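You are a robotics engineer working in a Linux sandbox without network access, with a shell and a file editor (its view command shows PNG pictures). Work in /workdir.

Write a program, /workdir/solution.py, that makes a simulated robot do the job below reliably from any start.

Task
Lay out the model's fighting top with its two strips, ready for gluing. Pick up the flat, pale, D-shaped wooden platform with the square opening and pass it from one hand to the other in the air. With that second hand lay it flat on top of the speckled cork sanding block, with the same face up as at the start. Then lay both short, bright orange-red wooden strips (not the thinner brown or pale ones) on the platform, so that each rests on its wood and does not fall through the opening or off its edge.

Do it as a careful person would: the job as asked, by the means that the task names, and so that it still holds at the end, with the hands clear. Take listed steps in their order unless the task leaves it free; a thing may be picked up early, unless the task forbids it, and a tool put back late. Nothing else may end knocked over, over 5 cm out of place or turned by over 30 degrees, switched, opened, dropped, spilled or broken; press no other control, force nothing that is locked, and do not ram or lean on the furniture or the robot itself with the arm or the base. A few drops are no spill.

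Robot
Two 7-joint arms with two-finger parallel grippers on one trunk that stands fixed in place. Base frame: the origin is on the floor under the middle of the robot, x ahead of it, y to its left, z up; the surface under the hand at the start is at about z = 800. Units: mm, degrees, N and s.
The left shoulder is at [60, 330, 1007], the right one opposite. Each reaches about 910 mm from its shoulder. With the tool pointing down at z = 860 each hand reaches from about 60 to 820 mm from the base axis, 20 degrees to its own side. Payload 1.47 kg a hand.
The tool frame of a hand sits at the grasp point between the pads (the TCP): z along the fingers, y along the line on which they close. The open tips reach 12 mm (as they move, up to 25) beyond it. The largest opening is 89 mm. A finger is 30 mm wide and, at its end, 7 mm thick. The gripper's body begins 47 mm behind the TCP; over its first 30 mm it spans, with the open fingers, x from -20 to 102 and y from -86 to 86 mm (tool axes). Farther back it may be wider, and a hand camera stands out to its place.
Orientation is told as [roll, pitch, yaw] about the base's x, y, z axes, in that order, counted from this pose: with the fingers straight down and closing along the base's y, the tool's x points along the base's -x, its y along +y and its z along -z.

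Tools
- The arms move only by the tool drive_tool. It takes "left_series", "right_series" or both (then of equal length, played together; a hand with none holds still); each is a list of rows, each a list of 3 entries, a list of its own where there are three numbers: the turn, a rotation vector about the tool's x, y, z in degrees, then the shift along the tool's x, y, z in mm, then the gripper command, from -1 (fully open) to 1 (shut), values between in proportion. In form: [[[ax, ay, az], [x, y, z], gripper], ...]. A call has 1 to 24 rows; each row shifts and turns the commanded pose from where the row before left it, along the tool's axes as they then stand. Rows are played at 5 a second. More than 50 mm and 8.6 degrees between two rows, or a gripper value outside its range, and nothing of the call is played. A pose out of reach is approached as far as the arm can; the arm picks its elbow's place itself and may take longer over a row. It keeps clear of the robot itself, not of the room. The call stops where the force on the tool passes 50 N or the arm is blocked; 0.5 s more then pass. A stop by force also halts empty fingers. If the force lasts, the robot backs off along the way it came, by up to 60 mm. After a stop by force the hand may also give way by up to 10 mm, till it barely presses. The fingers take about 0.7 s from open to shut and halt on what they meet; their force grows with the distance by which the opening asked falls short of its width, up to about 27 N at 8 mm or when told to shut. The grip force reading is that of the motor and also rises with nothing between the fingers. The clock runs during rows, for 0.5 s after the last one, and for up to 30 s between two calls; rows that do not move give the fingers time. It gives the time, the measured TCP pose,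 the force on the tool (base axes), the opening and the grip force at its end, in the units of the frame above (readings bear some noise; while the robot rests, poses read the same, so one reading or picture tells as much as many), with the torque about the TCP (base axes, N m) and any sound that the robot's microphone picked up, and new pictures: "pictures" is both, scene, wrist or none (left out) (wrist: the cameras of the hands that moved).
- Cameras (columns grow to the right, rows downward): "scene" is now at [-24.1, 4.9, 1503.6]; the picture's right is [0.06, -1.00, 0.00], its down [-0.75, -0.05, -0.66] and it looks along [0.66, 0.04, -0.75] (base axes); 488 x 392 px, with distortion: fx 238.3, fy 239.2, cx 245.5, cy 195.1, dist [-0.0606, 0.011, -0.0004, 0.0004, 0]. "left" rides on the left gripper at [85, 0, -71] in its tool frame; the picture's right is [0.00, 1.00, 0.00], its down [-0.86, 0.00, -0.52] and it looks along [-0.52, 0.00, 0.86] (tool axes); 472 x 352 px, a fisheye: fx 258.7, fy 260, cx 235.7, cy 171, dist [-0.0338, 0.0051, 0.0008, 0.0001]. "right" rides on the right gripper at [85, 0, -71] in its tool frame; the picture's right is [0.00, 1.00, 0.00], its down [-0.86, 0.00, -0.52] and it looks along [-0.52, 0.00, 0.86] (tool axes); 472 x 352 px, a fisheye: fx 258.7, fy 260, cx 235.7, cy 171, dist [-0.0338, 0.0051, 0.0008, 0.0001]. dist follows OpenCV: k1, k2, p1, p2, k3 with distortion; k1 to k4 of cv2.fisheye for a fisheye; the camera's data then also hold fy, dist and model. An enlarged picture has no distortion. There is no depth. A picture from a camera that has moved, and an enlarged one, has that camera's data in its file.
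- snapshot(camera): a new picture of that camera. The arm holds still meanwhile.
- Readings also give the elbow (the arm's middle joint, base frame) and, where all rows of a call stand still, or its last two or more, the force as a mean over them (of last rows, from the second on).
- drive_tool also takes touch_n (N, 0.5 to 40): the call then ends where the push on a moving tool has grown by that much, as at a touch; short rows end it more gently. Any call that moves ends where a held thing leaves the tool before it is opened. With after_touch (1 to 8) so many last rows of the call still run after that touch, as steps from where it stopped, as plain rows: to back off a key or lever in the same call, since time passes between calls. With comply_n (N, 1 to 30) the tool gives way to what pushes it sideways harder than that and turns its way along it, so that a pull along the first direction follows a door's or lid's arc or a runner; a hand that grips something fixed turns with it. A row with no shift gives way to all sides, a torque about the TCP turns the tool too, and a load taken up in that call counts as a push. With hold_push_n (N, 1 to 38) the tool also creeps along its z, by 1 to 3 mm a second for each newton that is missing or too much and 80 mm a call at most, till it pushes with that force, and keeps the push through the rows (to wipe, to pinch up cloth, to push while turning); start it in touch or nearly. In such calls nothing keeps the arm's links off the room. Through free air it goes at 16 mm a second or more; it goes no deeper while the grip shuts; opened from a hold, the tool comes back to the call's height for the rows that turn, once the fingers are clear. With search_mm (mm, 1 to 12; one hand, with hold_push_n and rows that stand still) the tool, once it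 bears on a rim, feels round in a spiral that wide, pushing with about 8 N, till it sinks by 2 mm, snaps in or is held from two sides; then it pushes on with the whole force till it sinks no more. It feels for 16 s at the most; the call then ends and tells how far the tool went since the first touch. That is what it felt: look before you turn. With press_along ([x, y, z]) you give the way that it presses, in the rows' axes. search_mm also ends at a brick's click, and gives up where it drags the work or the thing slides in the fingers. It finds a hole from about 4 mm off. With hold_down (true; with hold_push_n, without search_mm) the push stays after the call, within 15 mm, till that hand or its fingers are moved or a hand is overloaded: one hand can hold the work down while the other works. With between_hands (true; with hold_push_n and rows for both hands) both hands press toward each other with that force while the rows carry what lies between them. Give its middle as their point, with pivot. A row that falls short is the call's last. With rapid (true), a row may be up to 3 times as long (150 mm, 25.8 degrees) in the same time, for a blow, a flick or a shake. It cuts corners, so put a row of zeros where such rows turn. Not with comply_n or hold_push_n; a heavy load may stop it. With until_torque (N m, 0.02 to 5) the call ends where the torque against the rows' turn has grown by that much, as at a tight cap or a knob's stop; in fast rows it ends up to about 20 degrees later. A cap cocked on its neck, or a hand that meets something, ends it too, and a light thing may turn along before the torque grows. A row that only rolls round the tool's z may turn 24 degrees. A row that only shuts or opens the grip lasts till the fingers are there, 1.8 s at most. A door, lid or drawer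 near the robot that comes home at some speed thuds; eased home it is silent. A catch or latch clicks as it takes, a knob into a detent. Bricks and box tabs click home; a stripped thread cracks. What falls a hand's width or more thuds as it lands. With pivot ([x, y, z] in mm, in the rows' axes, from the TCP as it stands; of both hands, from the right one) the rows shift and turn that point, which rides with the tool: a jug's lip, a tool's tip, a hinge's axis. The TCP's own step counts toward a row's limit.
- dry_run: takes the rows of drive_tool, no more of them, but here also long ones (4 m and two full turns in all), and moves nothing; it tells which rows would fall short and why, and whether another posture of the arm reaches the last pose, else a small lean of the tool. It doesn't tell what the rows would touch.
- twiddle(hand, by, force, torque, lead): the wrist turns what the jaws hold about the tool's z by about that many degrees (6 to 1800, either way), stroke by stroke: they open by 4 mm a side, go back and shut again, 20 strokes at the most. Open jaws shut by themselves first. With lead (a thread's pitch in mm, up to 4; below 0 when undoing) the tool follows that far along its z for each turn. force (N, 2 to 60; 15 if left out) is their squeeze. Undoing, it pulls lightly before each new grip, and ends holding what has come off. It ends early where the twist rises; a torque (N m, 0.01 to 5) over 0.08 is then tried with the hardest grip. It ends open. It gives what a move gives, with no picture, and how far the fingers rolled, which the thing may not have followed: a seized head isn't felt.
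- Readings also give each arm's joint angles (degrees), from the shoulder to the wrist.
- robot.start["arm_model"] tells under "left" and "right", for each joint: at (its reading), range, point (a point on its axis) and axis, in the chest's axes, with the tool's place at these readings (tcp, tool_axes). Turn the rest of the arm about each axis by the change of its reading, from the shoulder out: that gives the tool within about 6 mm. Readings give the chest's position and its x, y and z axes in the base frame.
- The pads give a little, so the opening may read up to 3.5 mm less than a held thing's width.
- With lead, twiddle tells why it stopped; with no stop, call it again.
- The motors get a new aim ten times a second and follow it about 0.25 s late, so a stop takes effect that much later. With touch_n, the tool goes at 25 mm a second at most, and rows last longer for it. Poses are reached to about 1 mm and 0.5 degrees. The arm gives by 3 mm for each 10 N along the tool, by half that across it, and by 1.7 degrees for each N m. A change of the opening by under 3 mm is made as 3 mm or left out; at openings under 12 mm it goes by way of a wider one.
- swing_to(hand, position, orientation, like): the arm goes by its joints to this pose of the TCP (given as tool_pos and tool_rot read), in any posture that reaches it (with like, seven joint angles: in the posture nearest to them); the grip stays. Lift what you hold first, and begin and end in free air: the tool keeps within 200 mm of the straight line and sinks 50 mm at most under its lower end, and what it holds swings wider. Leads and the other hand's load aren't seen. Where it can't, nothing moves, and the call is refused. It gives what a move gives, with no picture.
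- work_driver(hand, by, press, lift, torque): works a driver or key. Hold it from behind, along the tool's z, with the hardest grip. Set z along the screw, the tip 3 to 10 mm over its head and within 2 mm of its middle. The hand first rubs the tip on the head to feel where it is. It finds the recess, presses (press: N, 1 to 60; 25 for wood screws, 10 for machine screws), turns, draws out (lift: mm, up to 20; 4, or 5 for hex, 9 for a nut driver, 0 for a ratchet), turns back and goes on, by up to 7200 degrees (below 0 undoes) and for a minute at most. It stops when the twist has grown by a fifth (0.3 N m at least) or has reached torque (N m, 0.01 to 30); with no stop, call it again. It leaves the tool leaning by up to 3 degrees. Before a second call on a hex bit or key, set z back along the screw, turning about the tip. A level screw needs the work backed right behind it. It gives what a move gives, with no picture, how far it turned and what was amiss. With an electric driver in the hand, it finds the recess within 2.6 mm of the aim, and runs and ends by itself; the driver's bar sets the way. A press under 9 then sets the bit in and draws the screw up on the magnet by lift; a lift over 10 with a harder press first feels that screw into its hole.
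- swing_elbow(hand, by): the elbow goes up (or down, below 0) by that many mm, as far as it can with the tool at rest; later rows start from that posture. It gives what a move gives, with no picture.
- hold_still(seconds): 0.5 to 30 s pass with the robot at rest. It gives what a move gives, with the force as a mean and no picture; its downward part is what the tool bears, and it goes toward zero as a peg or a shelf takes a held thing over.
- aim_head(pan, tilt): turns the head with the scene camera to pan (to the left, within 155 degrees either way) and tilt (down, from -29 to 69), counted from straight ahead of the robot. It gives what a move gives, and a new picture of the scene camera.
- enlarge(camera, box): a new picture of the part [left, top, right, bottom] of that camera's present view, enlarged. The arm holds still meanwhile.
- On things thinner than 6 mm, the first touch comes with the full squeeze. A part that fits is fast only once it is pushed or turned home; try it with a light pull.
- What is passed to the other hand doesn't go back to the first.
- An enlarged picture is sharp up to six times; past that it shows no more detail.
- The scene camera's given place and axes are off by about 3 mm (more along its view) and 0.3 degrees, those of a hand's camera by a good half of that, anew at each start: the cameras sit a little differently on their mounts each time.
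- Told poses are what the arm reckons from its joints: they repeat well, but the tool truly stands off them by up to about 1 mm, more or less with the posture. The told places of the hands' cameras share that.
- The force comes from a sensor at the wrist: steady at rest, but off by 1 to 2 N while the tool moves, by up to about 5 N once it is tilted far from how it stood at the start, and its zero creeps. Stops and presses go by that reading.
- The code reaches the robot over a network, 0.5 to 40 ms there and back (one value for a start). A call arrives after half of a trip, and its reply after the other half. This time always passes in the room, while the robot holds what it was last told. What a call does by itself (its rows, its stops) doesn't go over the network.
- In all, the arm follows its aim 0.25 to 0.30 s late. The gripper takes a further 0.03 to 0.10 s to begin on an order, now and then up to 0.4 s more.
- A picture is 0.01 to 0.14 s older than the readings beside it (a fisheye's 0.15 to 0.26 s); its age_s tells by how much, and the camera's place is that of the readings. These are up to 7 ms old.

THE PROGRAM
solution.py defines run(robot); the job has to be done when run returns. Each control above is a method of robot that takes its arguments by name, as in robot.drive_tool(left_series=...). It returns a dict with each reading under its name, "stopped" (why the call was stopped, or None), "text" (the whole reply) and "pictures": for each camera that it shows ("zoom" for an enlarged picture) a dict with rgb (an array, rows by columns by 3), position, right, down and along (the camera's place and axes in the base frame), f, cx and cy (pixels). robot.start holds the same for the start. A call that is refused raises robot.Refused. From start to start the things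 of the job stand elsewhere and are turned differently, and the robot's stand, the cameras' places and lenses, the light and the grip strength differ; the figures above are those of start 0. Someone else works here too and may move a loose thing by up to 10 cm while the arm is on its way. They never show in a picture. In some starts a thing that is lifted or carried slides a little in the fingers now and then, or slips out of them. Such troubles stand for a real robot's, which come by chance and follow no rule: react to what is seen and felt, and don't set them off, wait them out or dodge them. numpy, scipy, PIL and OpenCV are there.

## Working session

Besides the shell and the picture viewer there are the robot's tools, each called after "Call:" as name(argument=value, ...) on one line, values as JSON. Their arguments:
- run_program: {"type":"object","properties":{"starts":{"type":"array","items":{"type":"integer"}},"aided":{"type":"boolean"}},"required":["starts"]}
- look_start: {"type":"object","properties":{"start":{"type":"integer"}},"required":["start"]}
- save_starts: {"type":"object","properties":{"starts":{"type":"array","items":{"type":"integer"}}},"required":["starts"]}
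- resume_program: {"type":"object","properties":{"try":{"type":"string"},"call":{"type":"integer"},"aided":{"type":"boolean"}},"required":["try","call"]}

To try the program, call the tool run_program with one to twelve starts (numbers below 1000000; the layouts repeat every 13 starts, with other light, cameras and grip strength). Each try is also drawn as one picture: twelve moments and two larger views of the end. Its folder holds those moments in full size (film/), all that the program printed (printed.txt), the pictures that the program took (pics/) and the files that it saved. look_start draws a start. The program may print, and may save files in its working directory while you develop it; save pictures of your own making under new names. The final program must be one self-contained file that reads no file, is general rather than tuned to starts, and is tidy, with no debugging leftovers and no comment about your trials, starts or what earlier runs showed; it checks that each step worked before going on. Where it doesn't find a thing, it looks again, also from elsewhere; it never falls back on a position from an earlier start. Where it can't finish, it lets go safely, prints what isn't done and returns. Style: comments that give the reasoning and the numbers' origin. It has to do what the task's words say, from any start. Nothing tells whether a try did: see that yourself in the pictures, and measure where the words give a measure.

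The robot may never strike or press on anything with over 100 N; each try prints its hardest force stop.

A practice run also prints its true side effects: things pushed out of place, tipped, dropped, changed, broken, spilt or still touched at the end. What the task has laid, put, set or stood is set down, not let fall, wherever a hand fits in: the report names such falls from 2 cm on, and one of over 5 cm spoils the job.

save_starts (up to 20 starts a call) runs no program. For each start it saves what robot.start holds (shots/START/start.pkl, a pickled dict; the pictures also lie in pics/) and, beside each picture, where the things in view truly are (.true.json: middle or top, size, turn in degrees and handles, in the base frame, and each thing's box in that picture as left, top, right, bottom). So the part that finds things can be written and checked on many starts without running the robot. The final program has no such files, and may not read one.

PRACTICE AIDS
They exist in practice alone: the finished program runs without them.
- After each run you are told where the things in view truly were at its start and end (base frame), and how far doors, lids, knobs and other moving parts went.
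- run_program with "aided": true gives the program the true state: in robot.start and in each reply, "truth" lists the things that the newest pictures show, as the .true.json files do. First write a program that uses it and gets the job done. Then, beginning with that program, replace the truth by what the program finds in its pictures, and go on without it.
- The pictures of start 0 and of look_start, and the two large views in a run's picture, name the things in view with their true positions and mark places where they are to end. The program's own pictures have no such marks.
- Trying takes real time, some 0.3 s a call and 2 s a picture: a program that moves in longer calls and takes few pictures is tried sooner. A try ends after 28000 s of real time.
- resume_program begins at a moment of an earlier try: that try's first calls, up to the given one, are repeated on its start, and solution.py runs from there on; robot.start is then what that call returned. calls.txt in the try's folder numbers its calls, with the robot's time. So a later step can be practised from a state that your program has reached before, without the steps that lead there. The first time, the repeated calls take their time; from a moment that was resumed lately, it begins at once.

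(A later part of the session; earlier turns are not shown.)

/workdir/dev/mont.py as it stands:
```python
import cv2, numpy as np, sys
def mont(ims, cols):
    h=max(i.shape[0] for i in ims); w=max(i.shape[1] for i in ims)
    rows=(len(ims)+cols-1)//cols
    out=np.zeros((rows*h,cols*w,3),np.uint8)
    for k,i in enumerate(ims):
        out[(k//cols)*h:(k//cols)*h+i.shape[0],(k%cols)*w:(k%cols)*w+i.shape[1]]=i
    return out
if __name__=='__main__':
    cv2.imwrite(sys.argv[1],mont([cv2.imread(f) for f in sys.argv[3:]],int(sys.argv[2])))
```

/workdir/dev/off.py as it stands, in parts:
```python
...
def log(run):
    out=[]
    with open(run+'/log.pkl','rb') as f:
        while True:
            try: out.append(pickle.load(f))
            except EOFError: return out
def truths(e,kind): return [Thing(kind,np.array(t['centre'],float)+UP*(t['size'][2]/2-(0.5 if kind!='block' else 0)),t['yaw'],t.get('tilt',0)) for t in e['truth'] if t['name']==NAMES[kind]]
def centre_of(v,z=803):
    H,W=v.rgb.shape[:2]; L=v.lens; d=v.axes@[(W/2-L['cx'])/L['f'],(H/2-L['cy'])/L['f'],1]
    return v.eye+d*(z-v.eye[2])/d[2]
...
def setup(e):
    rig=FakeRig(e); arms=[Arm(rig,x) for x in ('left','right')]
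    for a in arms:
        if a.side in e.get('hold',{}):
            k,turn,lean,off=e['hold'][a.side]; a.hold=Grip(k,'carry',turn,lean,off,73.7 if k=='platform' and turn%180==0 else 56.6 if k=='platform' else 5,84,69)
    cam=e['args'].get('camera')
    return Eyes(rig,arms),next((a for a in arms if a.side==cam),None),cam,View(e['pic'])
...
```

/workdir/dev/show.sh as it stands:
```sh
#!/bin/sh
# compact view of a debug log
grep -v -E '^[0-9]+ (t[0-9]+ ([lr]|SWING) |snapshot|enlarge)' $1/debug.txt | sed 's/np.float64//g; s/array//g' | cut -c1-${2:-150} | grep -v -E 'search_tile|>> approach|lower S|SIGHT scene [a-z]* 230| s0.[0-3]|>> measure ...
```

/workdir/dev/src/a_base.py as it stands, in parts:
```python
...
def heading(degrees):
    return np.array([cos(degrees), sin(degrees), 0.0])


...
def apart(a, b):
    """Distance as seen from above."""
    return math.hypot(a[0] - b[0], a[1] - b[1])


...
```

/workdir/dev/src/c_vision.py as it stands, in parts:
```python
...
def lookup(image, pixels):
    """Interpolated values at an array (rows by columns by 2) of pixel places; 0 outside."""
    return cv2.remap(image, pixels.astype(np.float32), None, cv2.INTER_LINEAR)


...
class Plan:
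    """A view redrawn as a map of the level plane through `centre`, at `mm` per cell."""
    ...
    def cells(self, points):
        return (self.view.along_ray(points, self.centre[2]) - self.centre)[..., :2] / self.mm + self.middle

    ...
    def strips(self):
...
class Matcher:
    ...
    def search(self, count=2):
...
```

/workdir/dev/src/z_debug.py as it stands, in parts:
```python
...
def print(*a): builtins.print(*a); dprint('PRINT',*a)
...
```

Call:
run_program(starts=[0,1,2,4,5,9,10,12,16,19,20,21], aided=true)

```text
start 0: the program ran to its end; ended at 208 s after 150 calls; force stops 0; side effects: none; picture: runs/019_start0/film.png
truly, at the start (base frame, mm): fighting top middle [822.0, 140.0, 805.0], turned 86.0 degrees; sanding block middle [507.0, 55.0, 815.0], turned 39.0 degrees; notched trestletree middle [732.0, -151.0, 805.0], turned -131.0 degrees; notched trestletree middle [413.0, 328.0, 802.0], turned 162.0 degrees; pin vice middle [721.0, 241.0, 810.0], turned -22.0 degrees
truly, at the end (base frame, mm): fighting top middle [506.0, 56.0, 832.0], turned -141.0 degrees; sanding block middle [507.0, 55.0, 815.0], turned 39.0 degrees; notched trestletree middle [521.0, 36.0, 835.0], turned -141.0 degrees; notched trestletree middle [488.0, 73.0, 835.0], turned -141.0 degrees
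truly, parts that move: drill switch turns from -12 (shut) to 12 (open) degrees: -12 at the start, -12 to -12 on the way, -12 at the end; drill chuck turns from 0 (shut) to 360 (open) degrees: 0 at the start, 0 to 0 on the way, 0 at the end; drill quill slides from 0 (shut) to 30 (open) mm: -0 at the start, -0 to -0 on the way, -0 at the end
Done: the platform lies on the block with both strips on it.

start 1: the program ran to its end; ended at 207 s after 138 calls; force stops 0; side effects: none; picture: runs/019_start1/film.png
truly, at the start (base frame, mm): fighting top middle [731.0, 97.0, 805.0], turned -86.0 degrees; sanding block middle [432.0, 45.0, 815.0], turned 147.0 degrees; notched trestletree middle [782.0, -160.0, 805.0], turned 97.0 degrees; notched trestletree middle [550.0, -52.0, 802.0], turned -150.0 degrees; pin vice middle [671.0, 191.0, 810.0], turned -22.0 degrees; glue tube middle [698.0, 206.0, 807.0], turned -141.0 degrees; walnut batten middle [691.0, 37.0, 804.0], turned -129.0 degrees; marker cap middle [705.0, 276.0, 807.0], turned 156.0 degrees; nail file middle [732.0, 149.0, 805.0], turned -12.0 degrees; steel rule middle [711.0, 270.0, 803.0], turned 151.0 degrees; black bottle cap middle [739.0, 175.0, 807.0], turned -90.0 degrees; paper scrap middle [745.0, 198.0, 804.0], its own corners [[720.0, 210.0, 803.0], [724.0, 163.0, 803.0], [784.0, 188.0, 804.0], [765.0, 219.0, 806.0]], 100% lying open; empty zip bag middle [746.0, -20.0, 804.0], its own corners [[724.0, 56.0, 804.0], [679.0, -71.0, 804.0], [766.0, -102.0, 804.0], [811.0, 24.0, 804.0]], 100% lying open; lime strip middle [756.0, 232.0, 804.0], turned 151.0 degrees; flat marker middle [757.0, 253.0, 807.0], turned 156.0 degrees; narrow lime strip middle [774.0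, 215.0, 804.0], turned 151.0 degrees
truly, at the end (base frame, mm): fighting top middle [435.0, 45.0, 832.0], turned 147.0 degrees; sanding block middle [432.0, 45.0, 815.0], turned 147.0 degrees; notched trestletree middle [444.0, 63.0, 835.0], turned -33.0 degrees; notched trestletree middle [419.0, 28.0, 835.0], turned 147.0 degrees
truly, parts that move: drill switch turns from -12 (shut) to 12 (open) degrees: -12 at the start, -12 to -12 on the way, -12 at the end; drill chuck turns from 0 (shut) to 360 (open) degrees: 0 at the start, 0 to 0 on the way, 0 at the end; drill quill slides from 0 (shut) to 30 (open) mm: -0 at the start, -0 to -0 on the way, -0 at the end; drill feed lever turns from 0 (shut) to 60 (open) degrees: -0 at the start, -0 to -0 on the way, -0 at the end
Done: the platform lies on the block with both strips on it.

start 2: the program ran to its end; ended at 208 s after 143 calls; force stops 0; side effects: none; picture: runs/019_start2/film.png
truly, at the start (base frame, mm): fighting top middle [831.0, 97.0, 805.0], turned -86.0 degrees; sanding block middle [570.0, -103.0, 815.0], turned -10.0 degrees; notched trestletree middle [745.0, -197.0, 805.0], turned -6.0 degrees; notched trestletree middle [491.0, 46.0, 802.0], turned -115.0 degrees; pin vice middle [771.0, 191.0, 810.0], turned -22.0 degrees; glue tube middle [798.0, 206.0, 807.0], turned -141.0 degrees
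truly, at the end (base frame, mm): fighting top middle [569.0, -104.0, 832.0], turned 171.0 degrees; sanding block middle [570.0, -103.0, 815.0], turned -10.0 degrees; notched trestletree middle [565.0, -125.0, 835.0], turned -9.0 degrees; notched trestletree middle [571.0, -79.0, 835.0], turned 170.0 degrees
truly, parts that move: drill switch turns from -12 (shut) to 12 (open) degrees: -12 at the start, -12 to -12 on the way, -12 at the end; drill chuck turns from 0 (shut) to 360 (open) degrees: 0 at the start, 0 to 0 on the way, 0 at the end; drill quill slides from 0 (shut) to 30 (open) mm: -0 at the start, -0 to -0 on the way, -0 at the end; drill feed lever turns from 0 (shut) to 60 (open) degrees: -0 at the start, -0 to -0 on the way, -0 at the end
Done: the platform lies on the block with both strips on it.

start 4: the program ran to its end; ended at 206 s after 140 calls; force stops 0; side effects: none; picture: runs/019_start4/film.png
truly, at the start (base frame, mm): fighting top middle [781.0, 97.0, 805.0], turned -86.0 degrees; sanding block middle [452.0, -43.0, 815.0], turned -163.0 degrees; notched trestletree middle [887.0, -166.0, 805.0], turned 91.0 degrees; notched trestletree middle [585.0, 405.0, 802.0], turned -116.0 degrees; pin vice middle [721.0, 191.0, 810.0], turned -22.0 degrees; walnut batten middle [741.0, 37.0, 804.0], turned -129.0 degrees; glue tube middle [748.0, 206.0, 807.0], turned -141.0 degrees; marker cap middle [755.0, 276.0, 807.0], turned 156.0 degrees; empty zip bag middle [796.0, -20.0, 804.0], its own corners [[774.0, 56.0, 804.0], [729.0, -71.0, 804.0], [816.0, -102.0, 804.0], [861.0, 24.0, 804.0]], 100% lying open; steel rule middle [761.0, 270.0, 803.0], turned 151.0 degrees; nail file middle [782.0, 149.0, 805.0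], turned -12.0 degrees; black bottle cap middle [789.0, 175.0, 807.0], turned -90.0 degrees; paper scrap middle [795.0, 198.0, 804.0], its own corners [[770.0, 210.0, 803.0], [774.0, 163.0, 803.0], [834.0, 188.0, 804.0], [815.0, 219.0, 806.0]], 100% lying open
truly, at the end (base frame, mm): fighting top middle [453.0, -43.0, 832.0], turned -163.0 degrees; sanding block middle [452.0, -43.0, 815.0], turned -163.0 degrees; notched trestletree middle [446.0, -22.0, 835.0], turned 17.0 degrees; notched trestletree middle [459.0, -65.0, 835.0], turned -163.0 degrees
truly, parts that move: drill switch turns from -12 (shut) to 12 (open) degrees: -12 at the start, -12 to -12 on the way, -12 at the end; drill chuck turns from 0 (shut) to 360 (open) degrees: 0 at the start, 0 to 0 on the way, 0 at the end; drill quill slides from 0 (shut) to 30 (open) mm: -0 at the start, -0 to -0 on the way, -0 at the end; drill feed lever turns from 0 (shut) to 60 (open) degrees: -0 at the start, -0 to -0 on the way, -0 at the end
Done: the platform lies on the block with both strips on it.

start 5: the program ran to its end; ended at 183 s after 132 calls; force stops 0; side effects: none; picture: runs/019_start5/film.png
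truly, at the start (base frame, mm): fighting top middle [781.0, 97.0, 805.0], turned -86.0 degrees; sanding block middle [464.0, -134.0, 815.0], turned -180.0 degrees; notched trestletree middle [921.0, -221.0, 805.0], turned 24.0 degrees; notched trestletree middle [456.0, -28.0, 802.0], turned -78.0 degrees; vice knob middle [696.0, 840.0, 830.0], turned to 0.0 degrees (shut 0.0, open 2160.0); vice jaw middle [763.0, 840.0, 844.0], slid to 0.0 (shut 0.0, open 18.0); cotton rag middle [740.0, -398.0, 801.0], its own corners [[664.0, -344.0, 801.0], [665.0, -346.0, 803.0], [815.0, -348.0, 802.0], [814.0, -347.0, 801.0]], 52% lying open
truly, at the end (base frame, mm): fighting top middle [464.0, -133.0, 832.0], turned 179.0 degrees; sanding block middle [464.0, -134.0, 815.0], turned -180.0 degrees; notched trestletree middle [461.0, -107.0, 835.0], turned 1.0 degrees; notched trestletree middle [459.0, -154.0, 835.0], turned 179.0 degrees
truly, parts that move: vice knob turns from 0 (shut) to 2160 (open) degrees: 0 at the start, 0 to 0 on the way, 0 at the end; vice jaw slides from 0 (shut) to 18 (open) mm: 0 at the start, 0 to 0 on the way, 0 at the end; drill switch turns from -12 (shut) to 12 (open) degrees: -12 at the start, -12 to -12 on the way, -12 at the end; drill chuck turns from 0 (shut) to 360 (open) degrees: 0 at the start, 0 to 0 on the way, 0 at the end; drill quill slides from 0 (shut) to 30 (open) mm: -0 at the start, -0 to -0 on the way, -0 at the end; drill feed lever turns from 0 (shut) to 60 (open) degrees: -0 at the start, -0 to -0 on the way, -0 at the end
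Done: the platform lies on the block with both strips on it.

start 9: the program ran to its end; ended at 234 s after 152 calls; force stops 0; side effects: none; picture: runs/019_start9/film.png
truly, at the start (base frame, mm): fighting top middle [483.0, 621.0, 805.0], turned -41.0 degrees; sanding block middle [374.0, 303.0, 815.0], turned 90.0 degrees; notched trestletree middle [786.0, 495.0, 805.0], turned -158.0 degrees; notched trestletree middle [123.0, 467.0, 802.0], turned 171.0 degrees; marker cap middle [338.0, 730.0, 807.0], turned -159.0 degrees; steel rule middle [346.0, 729.0, 803.0], turned -164.0 degrees; glue tube cap middle [364.0, 677.0, 810.0], turned -96.0 degrees; pin vice middle [375.0, 645.0, 810.0], turned 23.0 degrees; glue tube middle [383.0, 675.0, 807.0], turned -96.0 degrees; flat marker middle [391.0, 750.0, 807.0], turned -159.0 degrees; lime strip middle [405.0, 734.0, 804.0], turned -164.0 degrees; pencil middle [229.0, 937.0, 804.0], turned -41.0 degrees; paper scrap middle [422.0, 703.0, 804.0], its own corners [[396.0, 693.0, 803.0], [432.0, 663.0, 803.0], [457.0, 723.0, 804.0], [421.0, 731.0, 806.0]], 100% lying open; narrow lime strip middle [430.0, 735.0, 804.0], turned -164.0 degrees; black bottle cap middle [434.0, 682.0, 807.0], turned -45.0 degrees; thread hank middle [431.0, 795.0, 804.0], turned -45.0 degrees
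truly, at the end (base frame, mm): fighting top middle [375.0, 303.0, 832.0], turned -90.0 degrees; sanding block middle [374.0, 303.0, 815.0], turned 90.0 degrees; notched trestletree middle [397.0, 301.0, 835.0], turned 90.0 degrees; notched trestletree middle [350.0, 300.0, 835.0], turned 90.0 degrees; pencil middle [229.0, 937.0, 804.0], turned -41.0 degrees; abrasive paper middle [489.0, 774.0, 808.0], its own corners [[433.0, 790.0, 811.0], [457.0, 725.0, 812.0], [539.0, 797.0, 813.0], [513.0, 835.0, 803.0]], 95% lying open
truly, parts that move: drill chuck turns from 0 (shut) to 360 (open) degrees: 0 at the start, 0 to 0 on the way, 0 at the end; drill switch turns from -12 (shut) to 12 (open) degrees: -12 at the start, -12 to -12 on the way, -12 at the end; drill quill slides from 0 (shut) to 30 (open) mm: -0 at the start, -0 to -0 on the way, -0 at the end
Done: the platform lies on the block with both strips on it.

start 10: the program ran to its end; ended at 206 s after 151 calls; force stops 0; side effects: none; picture: runs/019_start10/film.png
truly, at the start (base frame, mm): fighting top middle [781.0, 97.0, 805.0], turned -86.0 degrees; sanding block middle [451.0, 42.0, 815.0], turned -167.0 degrees; notched trestletree middle [705.0, -178.0, 805.0], turned -155.0 degrees; notched trestletree middle [471.0, 366.0, 802.0], turned 180.0 degrees
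truly, at the end (base frame, mm): fighting top middle [449.0, 45.0, 832.0], turned -167.0 degrees; sanding block middle [451.0, 42.0, 815.0], turned -167.0 degrees; notched trestletree middle [444.0, 66.0, 835.0], turned -166.0 degrees; notched trestletree middle [452.0, 23.0, 835.0], turned -166.0 degrees
truly, parts that move: drill switch turns from -12 (shut) to 12 (open) degrees: -12 at the start, -12 to -12 on the way, -12 at the end; drill chuck turns from 0 (shut) to 360 (open) degrees: 0 at the start, 0 to 0 on the way, 0 at the end; drill quill slides from 0 (shut) to 30 (open) mm: -0 at the start, -0 to -0 on the way, -0 at the end; drill feed lever turns from 0 (shut) to 60 (open) degrees: -0 at the start, -0 to -0 on the way, -0 at the end
Trying again: the right hand missed the strip.
Trying again: the strip isn't where it was.
Done: the platform lies on the block with both strips on it.

start 12: the program ran to its end; ended at 305 s after 270 calls; force stops 0; side effects: none; picture: runs/019_start12/film.png
truly, at the start (base frame, mm): fighting top middle [389.0, 573.0, 805.0], turned -135.0 degrees; sanding block middle [374.0, 408.0, 815.0], turned -120.0 degrees; notched trestletree middle [716.0, 500.0, 805.0], turned -105.0 degrees; notched trestletree middle [246.0, 368.0, 802.0], turned -34.0 degrees; walnut batten middle [462.0, 586.0, 804.0], turned -84.0 degrees; pin vice middle [339.0, 680.0, 810.0], turned 23.0 degrees; nail file middle [412.0, 694.0, 805.0], turned 33.0 degrees; empty zip bag middle [541.0, 585.0, 804.0], its own corners [[472.0, 622.0, 804.0], [530.0, 501.0, 804.0], [613.0, 540.0, 804.0], [556.0, 662.0, 804.0]], 100% lying open; glue tube middle [348.0, 710.0, 807.0], turned -96.0 degrees; glue tube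 cap middle [329.0, 712.0, 810.0], turned -96.0 degrees; black bottle cap middle [398.0, 717.0, 807.0], turned -45.0 degrees; paper scrap middle [386.0, 738.0, 804.0], its own corners [[360.0, 729.0, 803.0], [397.0, 698.0, 803.0], [421.0, 758.0, 804.0], [385.0, 767.0, 806.0]], 100% lying open; lime strip middle [370.0, 769.0, 804.0], turned -164.0 degrees; narrow lime strip middle [395.0, 770.0, 804.0], turned -164.0 degrees; marker cap middle [303.0, 765.0, 807.0], turned -159.0 degrees; steel rule middle [311.0, 765.0, 803.0], turned -164.0 degrees
truly, at the end (base frame, mm): fighting top middle [374.0, 405.0, 832.0], turned 61.0 degrees; sanding block middle [374.0, 408.0, 815.0], turned -120.0 degrees; notched trestletree middle [357.0, 417.0, 835.0], turned -120.0 degrees; notched trestletree middle [395.0, 394.0, 835.0], turned -118.0 degrees; marker cap middle [303.0, 765.0, 807.0], turned -159.0 degrees; glue tube cap middle [329.0, 712.0, 810.0], turned -96.0 degrees; pin vice middle [339.0, 680.0, 810.0], turned 23.0 degrees; steel rule middle [311.0, 765.0, 803.0], turned -164.0 degrees; glue tube middle [348.0, 710.0, 807.0], turned -96.0 degrees; flat marker middle [355.0, 785.0, 807.0], turned -159.0 degrees; lime strip middle [370.0, 769.0, 804.0], turned -164.0 degrees; paper scrap middle [386.0, 738.0, 804.0], its own corners [[360.0, 729.0, 803.0], [397.0, 698.0, 803.0], [421.0, 758.0, 804.0], [385.0, 767.0, 806.0]], 100% lying open; black bottle cap middle [398.0, 717.0, 807.0], turned -45.0 degrees; narrow lime strip middle [395.0, 770.0, 804.0], turned -164.0 degrees; nail file middle [412.0, 694.0, 805.0], turned 33.0 degrees; thread hank middle [396.0, 831.0, 804.0], turned -45.0 degrees
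truly, parts that move: drill switch turns from -12 (shut) to 12 (open) degrees: -12 at the start, -12 to -12 on the way, -12 at the end; drill chuck turns from 0 (shut) to 360 (open) degrees: 0 at the start, 0 to 0 on the way, 0 at the end; drill quill slides from 0 (shut) to 30 (open) mm: -0 at the start, -0 to -0 on the way, -0 at the end
Trying again: the left hand didn't arrive (out of reach).
Done: the platform lies on the block with both strips on it.

start 16: the program ran to its end; ended at 173 s after 126 calls; force stops 0; side effects: none; picture: runs/019_start16/film.png
truly, at the start (base frame, mm): fighting top middle [781.0, 97.0, 805.0], turned -86.0 degrees; sanding block middle [438.0, -43.0, 815.0], turned -119.0 degrees; notched trestletree middle [775.0, -166.0, 805.0], turned 65.0 degrees; notched trestletree middle [423.0, 227.0, 802.0], turned -100.0 degrees; pin vice middle [721.0, 191.0, 810.0], turned -22.0 degrees; glue tube middle [748.0, 206.0, 807.0], turned -141.0 degrees; marker cap middle [755.0, 276.0, 807.0], turned 156.0 degrees; steel rule middle [761.0, 270.0, 803.0], turned 151.0 degrees; nail file middle [782.0, 149.0, 805.0], turned -12.0 degrees; paper scrap middle [795.0, 198.0, 804.0], its own corners [[770.0, 210.0, 803.0], [774.0, 163.0, 803.0], [834.0, 188.0, 804.0], [815.0, 219.0, 806.0]], 100% lying open; cotton rag middle [740.0, -398.0, 801.0], its own corners [[664.0, -344.0, 801.0], [665.0, -346.0, 803.0], [815.0, -348.0, 802.0], [814.0, -347.0, 801.0]], 52% lying open; lime strip middle [806.0, 232.0, 804.0], turned 151.0 degrees; flat marker middle [807.0, 253.0, 807.0], turned 156.0 degrees
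truly, at the end (base frame, mm): fighting top middle [434.0, -44.0, 832.0], turned -119.0 degrees; sanding block middle [438.0, -43.0, 815.0], turned -119.0 degrees; notched trestletree middle [451.0, -56.0, 835.0], turned 61.0 degrees; notched trestletree middle [411.0, -35.0, 835.0], turned -119.0 degrees
truly, parts that move: drill switch turns from -12 (shut) to 12 (open) degrees: -12 at the start, -12 to -12 on the way, -12 at the end; drill chuck turns from 0 (shut) to 360 (open) degrees: 0 at the start, 0 to 0 on the way, 0 at the end; drill quill slides from 0 (shut) to 30 (open) mm: -0 at the start, -0 to -0 on the way, -0 at the end
Done: the platform lies on the block with both strips on it.

start 19: the program ran to its end; ended at 172 s after 124 calls; force stops 0; side effects: none; picture: runs/019_start19/film.png
truly, at the start (base frame, mm): fighting top middle [731.0, 97.0, 805.0], turned -86.0 degrees; sanding block middle [523.0, -161.0, 815.0], turned 104.0 degrees; notched trestletree middle [710.0, -143.0, 805.0], turned 113.0 degrees; notched trestletree middle [471.0, 221.0, 802.0], turned 79.0 degrees; pin vice middle [671.0, 191.0, 810.0], turned -22.0 degrees; glue tube middle [698.0, 206.0, 807.0], turned -141.0 degrees; marker cap middle [705.0, 277.0, 807.0], turned 156.0 degrees; walnut batten middle [691.0, 37.0, 804.0], turned -129.0 degrees; steel rule middle [711.0, 270.0, 803.0], turned 151.0 degrees; nail file middle [732.0, 149.0, 805.0], turned -12.0 degrees; black bottle cap middle [739.0, 175.0, 807.0], turned -90.0 degrees; paper scrap middle [745.0, 198.0, 804.0], its own corners [[720.0, 210.0, 803.0], [724.0, 163.0, 803.0], [784.0, 188.0, 804.0], [765.0, 219.0, 806.0]], 100% lying open; lime strip middle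 [756.0, 232.0, 804.0], turned 151.0 degrees; flat marker middle [757.0, 253.0, 807.0], turned 156.0 degrees; narrow lime strip middle [774.0, 215.0, 804.0], turned 151.0 degrees
truly, at the end (base frame, mm): fighting top middle [523.0, -162.0, 832.0], turned -75.0 degrees; sanding block middle [523.0, -161.0, 815.0], turned 104.0 degrees; notched trestletree middle [503.0, -167.0, 835.0], turned -75.0 degrees; notched trestletree middle [544.0, -156.0, 835.0], turned 105.0 degrees
truly, parts that move: drill switch turns from -12 (shut) to 12 (open) degrees: -12 at the start, -12 to -12 on the way, -12 at the end; drill chuck turns from 0 (shut) to 360 (open) degrees: 0 at the start, 0 to 0 on the way, 0 at the end; drill quill slides from 0 (shut) to 30 (open) mm: -0 at the start, -0 to -0 on the way, -0 at the end
Done: the platform lies on the block with both strips on it.

start 20: the program ran to its end; ended at 175 s after 124 calls; force stops 0; side effects: none; picture: runs/019_start20/film.png
truly, at the start (base frame, mm): fighting top middle [731.0, 97.0, 805.0], turned -86.0 degrees; sanding block middle [511.0, 12.0, 815.0], turned 5.0 degrees; notched trestletree middle [356.0, 127.0, 802.0], turned -83.0 degrees; pin vice middle [671.0, 191.0, 810.0], turned -22.0 degrees; glue tube middle [698.0, 206.0, 807.0], turned -141.0 degrees; marker cap middle [705.0, 276.0, 807.0], turned 156.0 degrees; steel rule middle [711.0, 270.0, 803.0], turned 151.0 degrees; black bottle cap middle [739.0, 175.0, 807.0], turned -90.0 degrees; nail file middle [732.0, 149.0, 805.0], turned -12.0 degrees; paper scrap middle [745.0, 198.0, 804.0], its own corners [[720.0, 210.0, 803.0], [724.0, 163.0, 803.0], [784.0, 188.0, 804.0], [765.0, 219.0, 806.0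]], 100% lying open; lime strip middle [756.0, 232.0, 804.0], turned 151.0 degrees; flat marker middle [757.0, 253.0, 807.0], turned 156.0 degrees; narrow lime strip middle [774.0, 215.0, 804.0], turned 151.0 degrees; empty zip bag middle [746.0, -20.0, 804.0], its own corners [[724.0, 56.0, 804.0], [679.0, -71.0, 804.0], [766.0, -102.0, 804.0], [811.0, 24.0, 804.0]], 100% lying open; cotton rag middle [690.0, -398.0, 801.0], its own corners [[614.0, -344.0, 801.0], [615.0, -346.0, 803.0], [765.0, -348.0, 802.0], [764.0, -347.0, 801.0]], 52% lying open
truly, at the end (base frame, mm): fighting top middle [509.0, 11.0, 832.0], turned -174.0 degrees; sanding block middle [511.0, 12.0, 815.0], turned 5.0 degrees; notched trestletree middle [504.0, 35.0, 835.0], turned 6.0 degrees; notched trestletree middle [509.0, -14.0, 835.0], turned 6.0 degrees
Done: the platform lies on the block with both strips on it.

start 21: the program ran to its end; ended at 166 s after 122 calls; force stops 0; side effects: none; picture: runs/019_start21/film.png
truly, at the start (base frame, mm): fighting top middle [781.0, 97.0, 805.0], turned -86.0 degrees; sanding block middle [445.0, -91.0, 815.0], turned -99.0 degrees; notched trestletree middle [774.0, -227.0, 805.0], turned -168.0 degrees; notched trestletree middle [485.0, 188.0, 802.0], turned 74.0 degrees
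truly, at the end (base frame, mm): fighting top middle [444.0, -92.0, 832.0], turned -98.0 degrees; sanding block middle [445.0, -91.0, 815.0], turned -99.0 degrees; notched trestletree middle [466.0, -97.0, 835.0], turned -98.0 degrees; notched trestletree middle [420.0, -91.0, 835.0], turned 81.0 degrees
truly, parts that move: drill switch turns from -12 (shut) to 12 (open) degrees: -12 at the start, -12 to -12 on the way, -12 at the end; drill chuck turns from 0 (shut) to 360 (open) degrees: 0 at the start, 0 to 0 on the way, 0 at the end; drill quill slides from 0 (shut) to 30 (open) mm: -0 at the start, -0 to -0 on the way, -0 at the end; drill feed lever turns from 0 (shut) to 60 (open) degrees: -0 at the start, -0 to -0 on the way, -0 at the end
Done: the platform lies on the block with both strips on it.
```

```bash
cd /workdir && sh dev/show.sh runs/019_start12 170 | head -90; grep -n -B10 -A3 "didn't arrive" runs/019_start12/debug.txt | grep -v SIGHT | cut -c1-200; grep -c DRY runs/019*/debug.txt
```

```text
>> pass_platform
>> search 
   SIGHT scene block 105 [181.5 850.9 830. ] 149.6 s0.54 err [-192.5  442.9    0. ] 89.6 tilt 0
   SIGHT scene block 105 [156.8 847.1 830. ] 67.4 s0.60 err [-217.2  439.1    0. ] 7.4 tilt 0
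      blob [718.6 501.  804.5] 51.7 x 5.0 red 0.65 light 4.4
      blob [718.5 500.6 804.5] 56.1 x 5.2 red 0.78 light 4.4
   SIGHT scene strip 65 [718.5 500.6 804.5] 73.8 s0.78 err [ 2.5  0.6 -2. ] -1.2 tilt 0
      blob [718.4 501.  804.5] 53.2 x 5.1 red 0.69 light 4.4
   SIGHT scene block 105 [182.9 852.  830. ] 156.7 s0.55 err [-191.1  444.     0. ] -83.3 tilt 0
   SIGHT scene block 105 [157.2 846.6 830. ] 70.0 s0.60 err [-216.8  438.6    0. ] 10.0 tilt 0
   SIGHT scene block 105 [ -88.6 1121.1  830. ] 48.0 s0.53 err [-462.6  713.1    0. ] -12.0 tilt 0
   SIGHT scene block 105 [ -83.4 1145.5  830. ] 128.6 s0.48 err [-457.4  737.5    0. ] 68.6 tilt 0
   SIGHT left platform 230 [391.4 569.8 804.5] 225.1 s0.69 err [ 2.4 -3.2 -2. ] 0.1 tilt 0
   SIGHT left platform 80 [390.8 570.1 804.5] 224.3 s0.84 err [ 1.8 -2.9 -2. ] -0.7 tilt 0
      blob [718.3 494.9 804.5] 50.7 x 5.6 red 0.71 light 4.5
   SIGHT left strip 230 [718.3 494.9 804.5] 73.1 s0.71 err [ 2.3 -5.1 -2. ] -1.9 tilt 0
      blob [200.5 966.7 804.5] 135.7 x 8.6 red 1.03 light 3.9
      blob [196.9 969.9 804.5] 126.9 x 8.6 red 1.02 light 3.9
43 aim_head {'pan': 92.2, 'tilt': 42.7} None
      blob [ 164.  1000.5  804.5] 48.0 x 12.0 red 1.04 light 3.6
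      blob [ 164.1 1000.2  804.5] 48.4 x 11.9 red 1.04 light 3.6
57 aim_head {'pan': 12.200000000000003, 'tilt': 42.7} None
   SIGHT scene block 105 [360.5 388.8 830. ] 59.3 s0.85 err [-13.5 -19.2   0. ] -0.7 tilt 0
   SIGHT scene block 105 [371.4 405.9 830. ] 60.0 s0.91 err [-2.6 -2.1  0. ] -0.0 tilt 0
      blob [715.4 498.8 804.5] 52.1 x 4.9 red 0.66 light 4.4
      blob [715.  498.  804.5] 53.0 x 5.1 red 0.69 light 4.4
<< approach ('right', None)
   SIGHT right block 105 [374.7 407.2 830. ] 59.7 s0.89 err [ 0.7 -0.8  0. ] -0.3 tilt 0
   SIGHT right block 105 [368.2 395.5 830. ] 60.4 s0.73 err [ -5.8 -12.5   0. ] 0.4 tilt 0
>> reach_for ('platform', ([390.8, 570.1, 804.5]), (224.3)) 
<< approach ('left', ('carry', 180, 20))
   SIGHT left platform 80 [390.  571.3 804.5] 224.6 s0.83 err [ 1.  -1.7 -2. ] -0.4 tilt 0
<< lower 1.1320933728765112
>> take left ('carry', 180, 20) ('platform', ([390. , 571.3, 804.5]), (224.6))
>> put_aside left
<< approach ('left', (([456.5, 305.1, 803. ]), -123.6114802484205))
>> set_down left [456.5 305.1 803. ] -123.6114802484205
<< lower 0.21120038759011095
>> pass_platform
>> reach_for ('platform', ([456.5, 305.1, 803. ]), -123.6) 
<< approach ('left', ('pass', 180, 58))
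   SIGHT left platform 80 [457.7 304.8 803. ] 236.4 s0.74 err [ 0.7 -1.2 -0.5] -0.6 tilt 0
<< lower -0.4985669208813306
>> take left ('pass', 180, 58) ('platform', ([457.7, 304.8, 803. ]), (-123.6))
PRINT Trying again: the left hand didn't arrive (out of reach).
>> back_off
>> pass_platform
<< approach ('left', (([456.5, 305.1, 875. ]), -255))
   HOLD before [-0.   0.  36.1] 58 err [-1.2  0.1  0.9] -1.0 tilt 0
   hold fits [(0.79, 0.0), (0.79, -0.1), (0.79, -0.1)]
   HOLD after [ 0.6  0.  37. ] 58.2 err [-0.9 -1.   0.9] -1.0 tilt 0
>> lay_platform
<< approach ('right', (([374.7, 407.2, 833. ]), (59.70995979254686)))
   HOLD before [-1.6  0.  21. ] 60 err [0.4 0.4 0.2] -1.2 tilt 0
   hold fits [(0.84, 0.0), (0.83, -1.1), (0.83, -1.1)]
   HOLD after [-0.8  0.  22.4] 59.8 err [1.2 1.8 0.2] -1.2 tilt 0
>> set_down right [374.7 407.2 833. ] 59.70995979254686 
<< lower 0.7857307448692836
   cork [[1. 1. 1. 1. 1. 1. 1. 1. 1.]]
   SIGHT right platform 80 [376.5 406.3 833. ] 61.0 s0.82 err [ 2.5  1.3 -0.5] 0.0 tilt 0
   SIGHT right block 105 [375.6 407.3 830. ] 59.6 s0.69 err [ 1.6 -0.7  0. ] -0.4 tilt 0
>> lay_strip ('platform', ([376.5, 406.3, 833. ]), (61.0)) 1
>> reach_for ('strip', ([718.5, 500.6, 804.5]), 73.8) 
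<< approach ('left', ('carry', 0, 15))
      blob [717.5 499.3 804.5] 53.4 x 5.3 red 0.76 light 4.5
   SIGHT left strip 65 [717.5 499.3 804.5] 75.0 s0.76 err [ 1.5 -0.7 -2. ] -0.0 tilt 0
<< lower 1.488572788058491
>> take left ('carry', 0, 15) ('strip', ([717.5, 499.3, 804.5]), 75.0)
<< approach ('left', 0)
   HOLD before [-10.9   0.   22.9] 15 err [-0.2 -0.3 -0.4] -0.1 tilt 2
   HOLD after [-10.9  -0.   22.9] 15.0 err [-0.2 -0.3 -0.4] -0.1 tilt 2
   SIGHT left platform 80 [375.4 404.3 833. ] 60.9 s0.79 err [ 1.4 -0.7 -0.5] -0.1 tilt 0
>> set_down left [355.6 417.  836. ] 60.88962463988491 
<< lower 0.052097076474979076
   SIGHT left platform 80 [375.4 404.3 833. ] 61.4 s0.78 err [ 1.4 -0.7  0.5] 0.4 tilt 0
   SIGHT left platform 80 [374.9 404.5 833. ] 61.0 s0.85 err [ 0.9 -1.5 -0.5] -0.0 tilt 0
      blob [358.  417.4 836. ] 53.8 x 5.0 red 0.77 light 4.2
   SIGHT left strip 65 [358.  417.4 836. ] 60.3 s0.77 err [ 2.  -0.6 -0.5] -0.7 tilt 0
>> lay_strip ('platform', ([374.9, 404.5, 833. ]), (61.0)) -1
>> search 
173 aim_head {'pan': 52.2, 'tilt': 42.7} None
      blob [200.6 966.7 804.5] 135.9 x 8.6 red 1.03 light 3.9
      blob [196.8 970.  804.5] 126.5 x 8.6 red 1.03 light 3.8
207 aim_head {'pan': 92.2, 'tilt': 42.7} None
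      blob [167.2 997.6 804.5] 55.9 x 12.0 red 1.04 light 3.6
      blob [167.1 997.5 804.5] 56.3 x 12.0 red 1.05 light 3.6
220 aim_head {'pan': 12.200000000000003, 'tilt': 42.7} None
      blob [371.8 433.  804.5] 59.7 x 5.1 red 0.71 light 4.4
      blob [371.2 432.1 804.5] 55.6 x 4.9 red 0.69 light 4.5
      blob [1121.1  177.1  804.5] 45.1 x 13.7 red 1.14 light 3.5
225-103 t152 l 8 p [440.4 279.7 826.8] r [  -0.   58. -124.] q [-57 -66 104 153  19  25  85] ez 1110 w 84.0 F [-0.6  0.7 -0.2] 
226-104 t154 l 11 p [440.7 279.4 819.8] r [  -0.   58. -123.] q [-58 -67 105 152  20  25  86] ez 1107 w 84.0 F [-0.7  0.5  0.2] TOUCH
227-105 t155 l 2 p [440.6 279.5 819.8] r [  -0.   58. -123.] q [-58 -67 105 152  20  25  86] ez 1108 w 84.0 F [-1.   0.4  0.1] 
228-<< lower -0.4985669208813306
229-106 t156 l 3 p [440.6 279.4 822.4] r [  -0.   58. -124.] q [-57 -67 105 153  20  24  86] ez 1109 w 84.0 F [-0.7  0.6 -0.3] 
230->> take left ('pass', 180, 58) ('platform', array([457.7, 304.8, 803. ]), np.float64(-123.6))
231-107 t157 l 1 p [440.6 279.4 822.5] r [  -0.   58. -124.] q [-57 -67 105 153  20  24  86] ez 1109 w 74.1 F [-0.3  0.7  2.3] 
232-108 t159 l 5 p [440.5 279.3 876.5] r [  -0.   58. -124.] q [-51 -66  94 153  16  30  81] ez 1122 w 74.1 F [-0.9  0.7 -0.2] 
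233->> approach 
234-110 t164 l 22 p [443.5 304.2 895.3] r [  1.  58. 178.] q [   8  -23   -6  162 -175   17  173] ez 1296 w 74.1 F [-1.   0.7  0.2] 
235:PRINT Trying again: the left hand didn't arrive (out of reach).
236->> back_off
237->> pass_platform
238->> size_up_block
runs/019_start0/debug.txt:0
runs/019_start1/debug.txt:0
runs/019_start10/debug.txt:0
runs/019_start12/debug.txt:0
runs/019_start16/debug.txt:0
runs/019_start19/debug.txt:0
runs/019_start2/debug.txt:0
runs/019_start20/debug.txt:0
runs/019_start21/debug.txt:0
runs/019_start4/debug.txt:0
runs/019_start5/debug.txt:0
runs/019_start9/debug.txt:1
```

View /workdir/runs/019_start12/film.png

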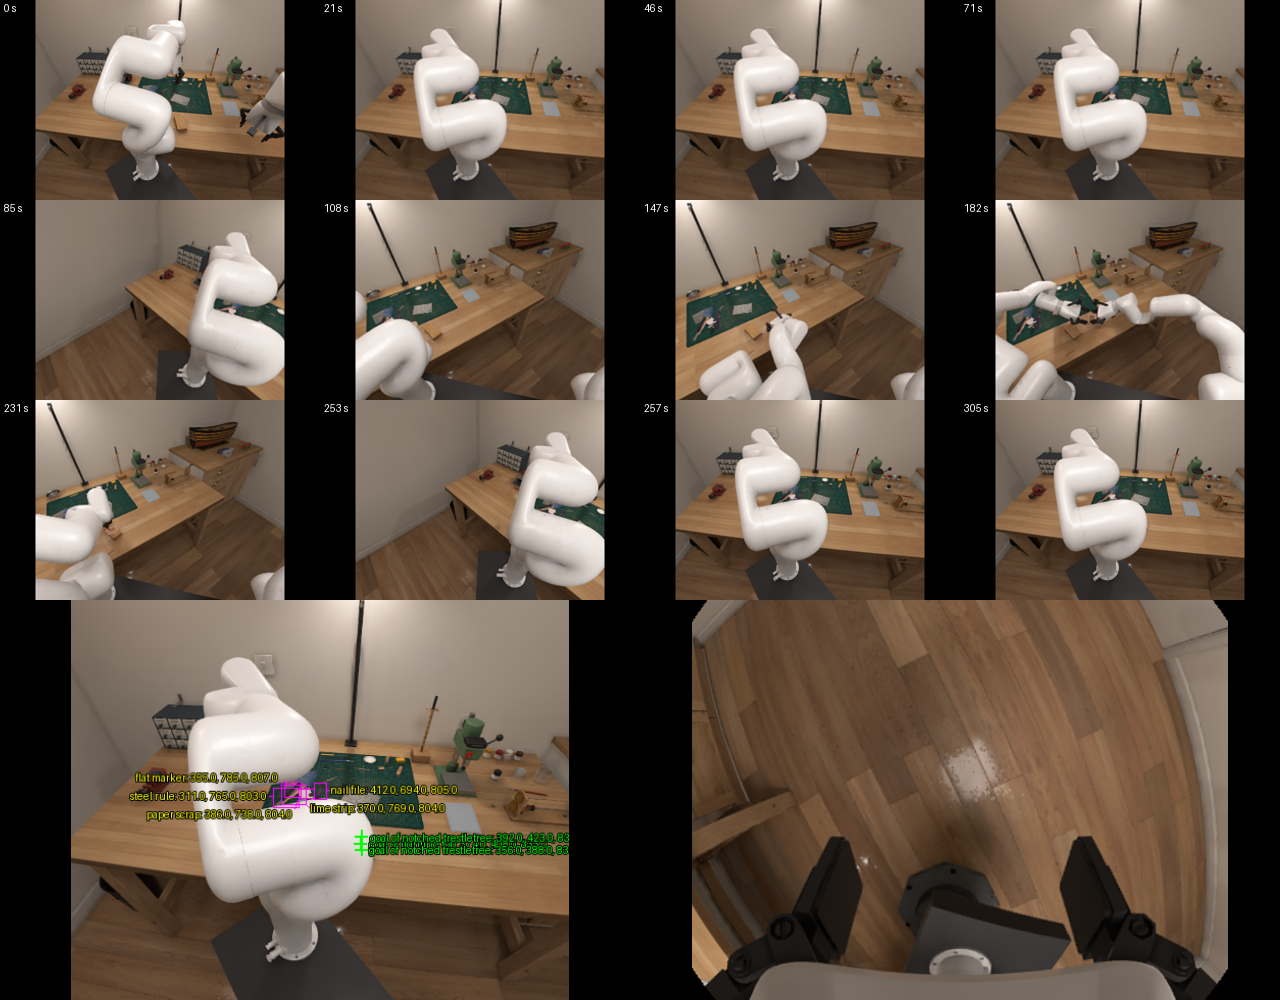

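```bash
cd /workdir && cat > dev/stats.py <<'E'
import re,glob,sys,numpy as np,collections
S=collections.defaultdict(list)
for run in sorted(r for p in sys.argv[1:] for r in glob.glob(p)):
    tag=''
    for l in open(run+'/debug.txt'):
        m=re.search(r'SIGHT (\w+) (\w+) (\d+) \[(.*?)\] (\S+) s(\S+) err \[(.*?)\] (\S+)',l)
        if m:
            e=np.array(m[7].split(),float); true=np.hypot(*e[:2])<(8 if m[1]!='scene' else 22) and abs(float(m[8]))<8
            far=np.hypot(*e[:2])>(70 if m[2]!='strip' else 30)
            if true or far: S[(m[2],'head' if m[1]=='scene' else 'hand','tile' if m[3]=='230' else 'close','true' if true else 'false')].append((float(m[6]),run[5:]))
        m=re.search(r'HOLD (before|after) .* err \[(.*?)\] (\S+) tilt (\S+)',l)
        if m:
            e=np.array(m[2].split(),float)
            if np.linalg.norm(e)>4.5 or abs(float(m[3]))>3 or float(m[4])>5: print(run[5:],l.strip())
for k in sorted(S):
    v=sorted(S[k]); print(k,len(v),'med',v[len(v)//2][0],v[:3] if k[3]=='true' else v[-3:])
E
python3 dev/stats.py 'runs/019*'
cat > /tmp/a.py <<'E'
from off import *
rows=[]
for run in sorted(glob.glob('runs/01[89]_*')):
    out={}
    for e in log(run):
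        if e['name']!='enlarge': continue
        eyes,arm,cam,v=setup(e)
        c=centre_of(v)
        for T in truths(e,'strip'):
            if apart(T.point,c)>25 or cam in out or T.point[2]>810: continue
            p=Plan(v,T.point,65,0.4); s=p.strips()
            if not s: continue
            s=s[0]; pts=s.point+np.outer(np.linspace(-20,20,21),heading(s.yaw))
            f=lambda im: float(np.median(lookup(im.astype(np.float32),p.cells(pts)[None])))
            out[cam]=f'{cam[0]} r{f(p.red):.2f} b{f(p.blue):.2f} l{f(p.light):.1f}'
    print(run[5:].ljust(12),' | '.join(out[k] for k in sorted(out)))
E
PYTHONPATH=dev:$PYTHONPATH python3 /tmp/a.py
```

```text
019_start5 HOLD before [ 0.   0.  21.9] 0 err [5.4 0.3 0.7] -0.3 tilt 0
019_start5 HOLD after [ 0.   0.  21.9] 0.0 err [5.4 0.3 0.7] -0.3 tilt 0
019_start9 HOLD before [-12.5   0.   22.9] 30 err [0.3 1.  0. ] 0.1 tilt 6
019_start9 HOLD after [-12.5   0.   22.9] 30.2 err [0.3 1.  0. ] 0.1 tilt 6
('block', 'hand', 'close', 'false') 2 med 0.26 [(0.23, '019_start4'), (0.26, '019_start1')]
('block', 'hand', 'close', 'true') 32 med 0.9 [(0.69, '019_start12'), (0.72, '019_start0'), (0.77, '019_start9')]
('block', 'head', 'close', 'false') 8 med 0.54 [(0.55, '019_start12'), (0.6, '019_start12'), (0.6, '019_start12')]
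('block', 'head', 'close', 'true') 20 med 0.9 [(0.68, '019_start16'), (0.76, '019_start9'), (0.85, '019_start2')]
('block', 'head', 'tile', 'false') 9 med 0.55 [(0.56, '019_start12'), (0.57, '019_start12'), (0.68, '019_start12')]
('block', 'head', 'tile', 'true') 15 med 0.9 [(0.81, '019_start2'), (0.82, '019_start20'), (0.82, '019_start20')]
('platform', 'hand', 'close', 'false') 16 med 0.46 [(0.52, '019_start9'), (0.53, '019_start16'), (0.53, '019_start16')]
('platform', 'hand', 'close', 'true') 101 med 0.83 [(0.67, '019_start5'), (0.68, '019_start16'), (0.72, '019_start12')]
('platform', 'hand', 'tile', 'true') 2 med 0.69 [(0.69, '019_start12'), (0.69, '019_start9')]
('platform', 'head', 'close', 'false') 9 med 0.49 [(0.51, '019_start4'), (0.52, '019_start2'), (0.53, '019_start16')]
('platform', 'head', 'close', 'true') 11 med 0.75 [(0.65, '019_start1'), (0.7, '019_start20'), (0.72, '019_start2')]
('platform', 'head', 'tile', 'false') 1 med 0.58 [(0.58, '019_start12')]
('platform', 'head', 'tile', 'true') 10 med 0.73 [(0.69, '019_start21'), (0.71, '019_start1'), (0.71, '019_start2')]
('strip', 'hand', 'close', 'true') 90 med 0.78 [(0.68, '019_start1'), (0.69, '019_start1'), (0.71, '019_start10')]
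('strip', 'hand', 'tile', 'true') 3 med 0.71 [(0.65, '019_start12'), (0.71, '019_start12'), (0.71, '019_start9')]
('strip', 'head', 'close', 'true') 23 med 0.75 [(0.69, '019_start0'), (0.69, '019_start20'), (0.69, '019_start20')]
('strip', 'head', 'tile', 'true') 35 med 0.68 [(0.59, '019_start0'), (0.59, '019_start0'), (0.6, '019_start4')]
018_start11  l r0.81 b-0.48 l4.3 | r r0.74 b-0.42 l4.4 | s r0.74 b-0.42 l4.5
018_start3   r r0.73 b-0.41 l4.4 | s r0.67 b-0.39 l4.4
018_start5   l r0.80 b-0.51 l3.8 | s r0.74 b-0.40 l4.2
018_start6   l r0.74 b-0.39 l4.4 | r r0.77 b-0.41 l4.2 | s r0.72 b-0.36 l4.5
018_start7   l r0.70 b-0.39 l4.4 | r r0.76 b-0.42 l4.6 | s r0.76 b-0.43 l4.7
018_start8   r r0.80 b-0.39 l4.4 | s r0.77 b-0.44 l4.2
019_start0   l r0.75 b-0.43 l4.3 | r r0.77 b-0.43 l4.3 | s r0.69 b-0.37 l4.4
019_start1   l r0.68 b-0.37 l4.4 | r r0.82 b-0.49 l4.4 | s r0.76 b-0.40 l4.5
019_start10  l r0.74 b-0.41 l4.3 | r r0.74 b-0.39 l4.1 | s r0.79 b-0.45 l4.4
019_start12  l r0.75 b-0.39 l4.5 | r r0.80 b-0.45 l4.1 | s r0.79 b-0.42 l4.4
019_start16  r r0.78 b-0.34 l4.4 | s r0.75 b-0.43 l4.4
019_start19  l r0.77 b-0.45 l4.3 | r r0.80 b-0.47 l3.9 | s r0.78 b-0.45 l4.4
019_start2   r r0.75 b-0.37 l4.4 | s r0.78 b-0.45 l4.4
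019_start20  l r0.75 b-0.42 l4.3 | s r0.69 b-0.39 l4.3
019_start21  r r0.79 b-0.42 l4.4 | s r0.76 b-0.42 l4.3
019_start4   l r0.81 b-0.40 l4.1 | r r0.78 b-0.41 l4.2 | s r0.76 b-0.42 l4.4
019_start5   r r0.83 b-0.56 l3.8 | s r0.75 b-0.41 l4.2
019_start9   l r0.81 b-0.50 l4.1 | s r0.76 b-0.44 l4.4
```

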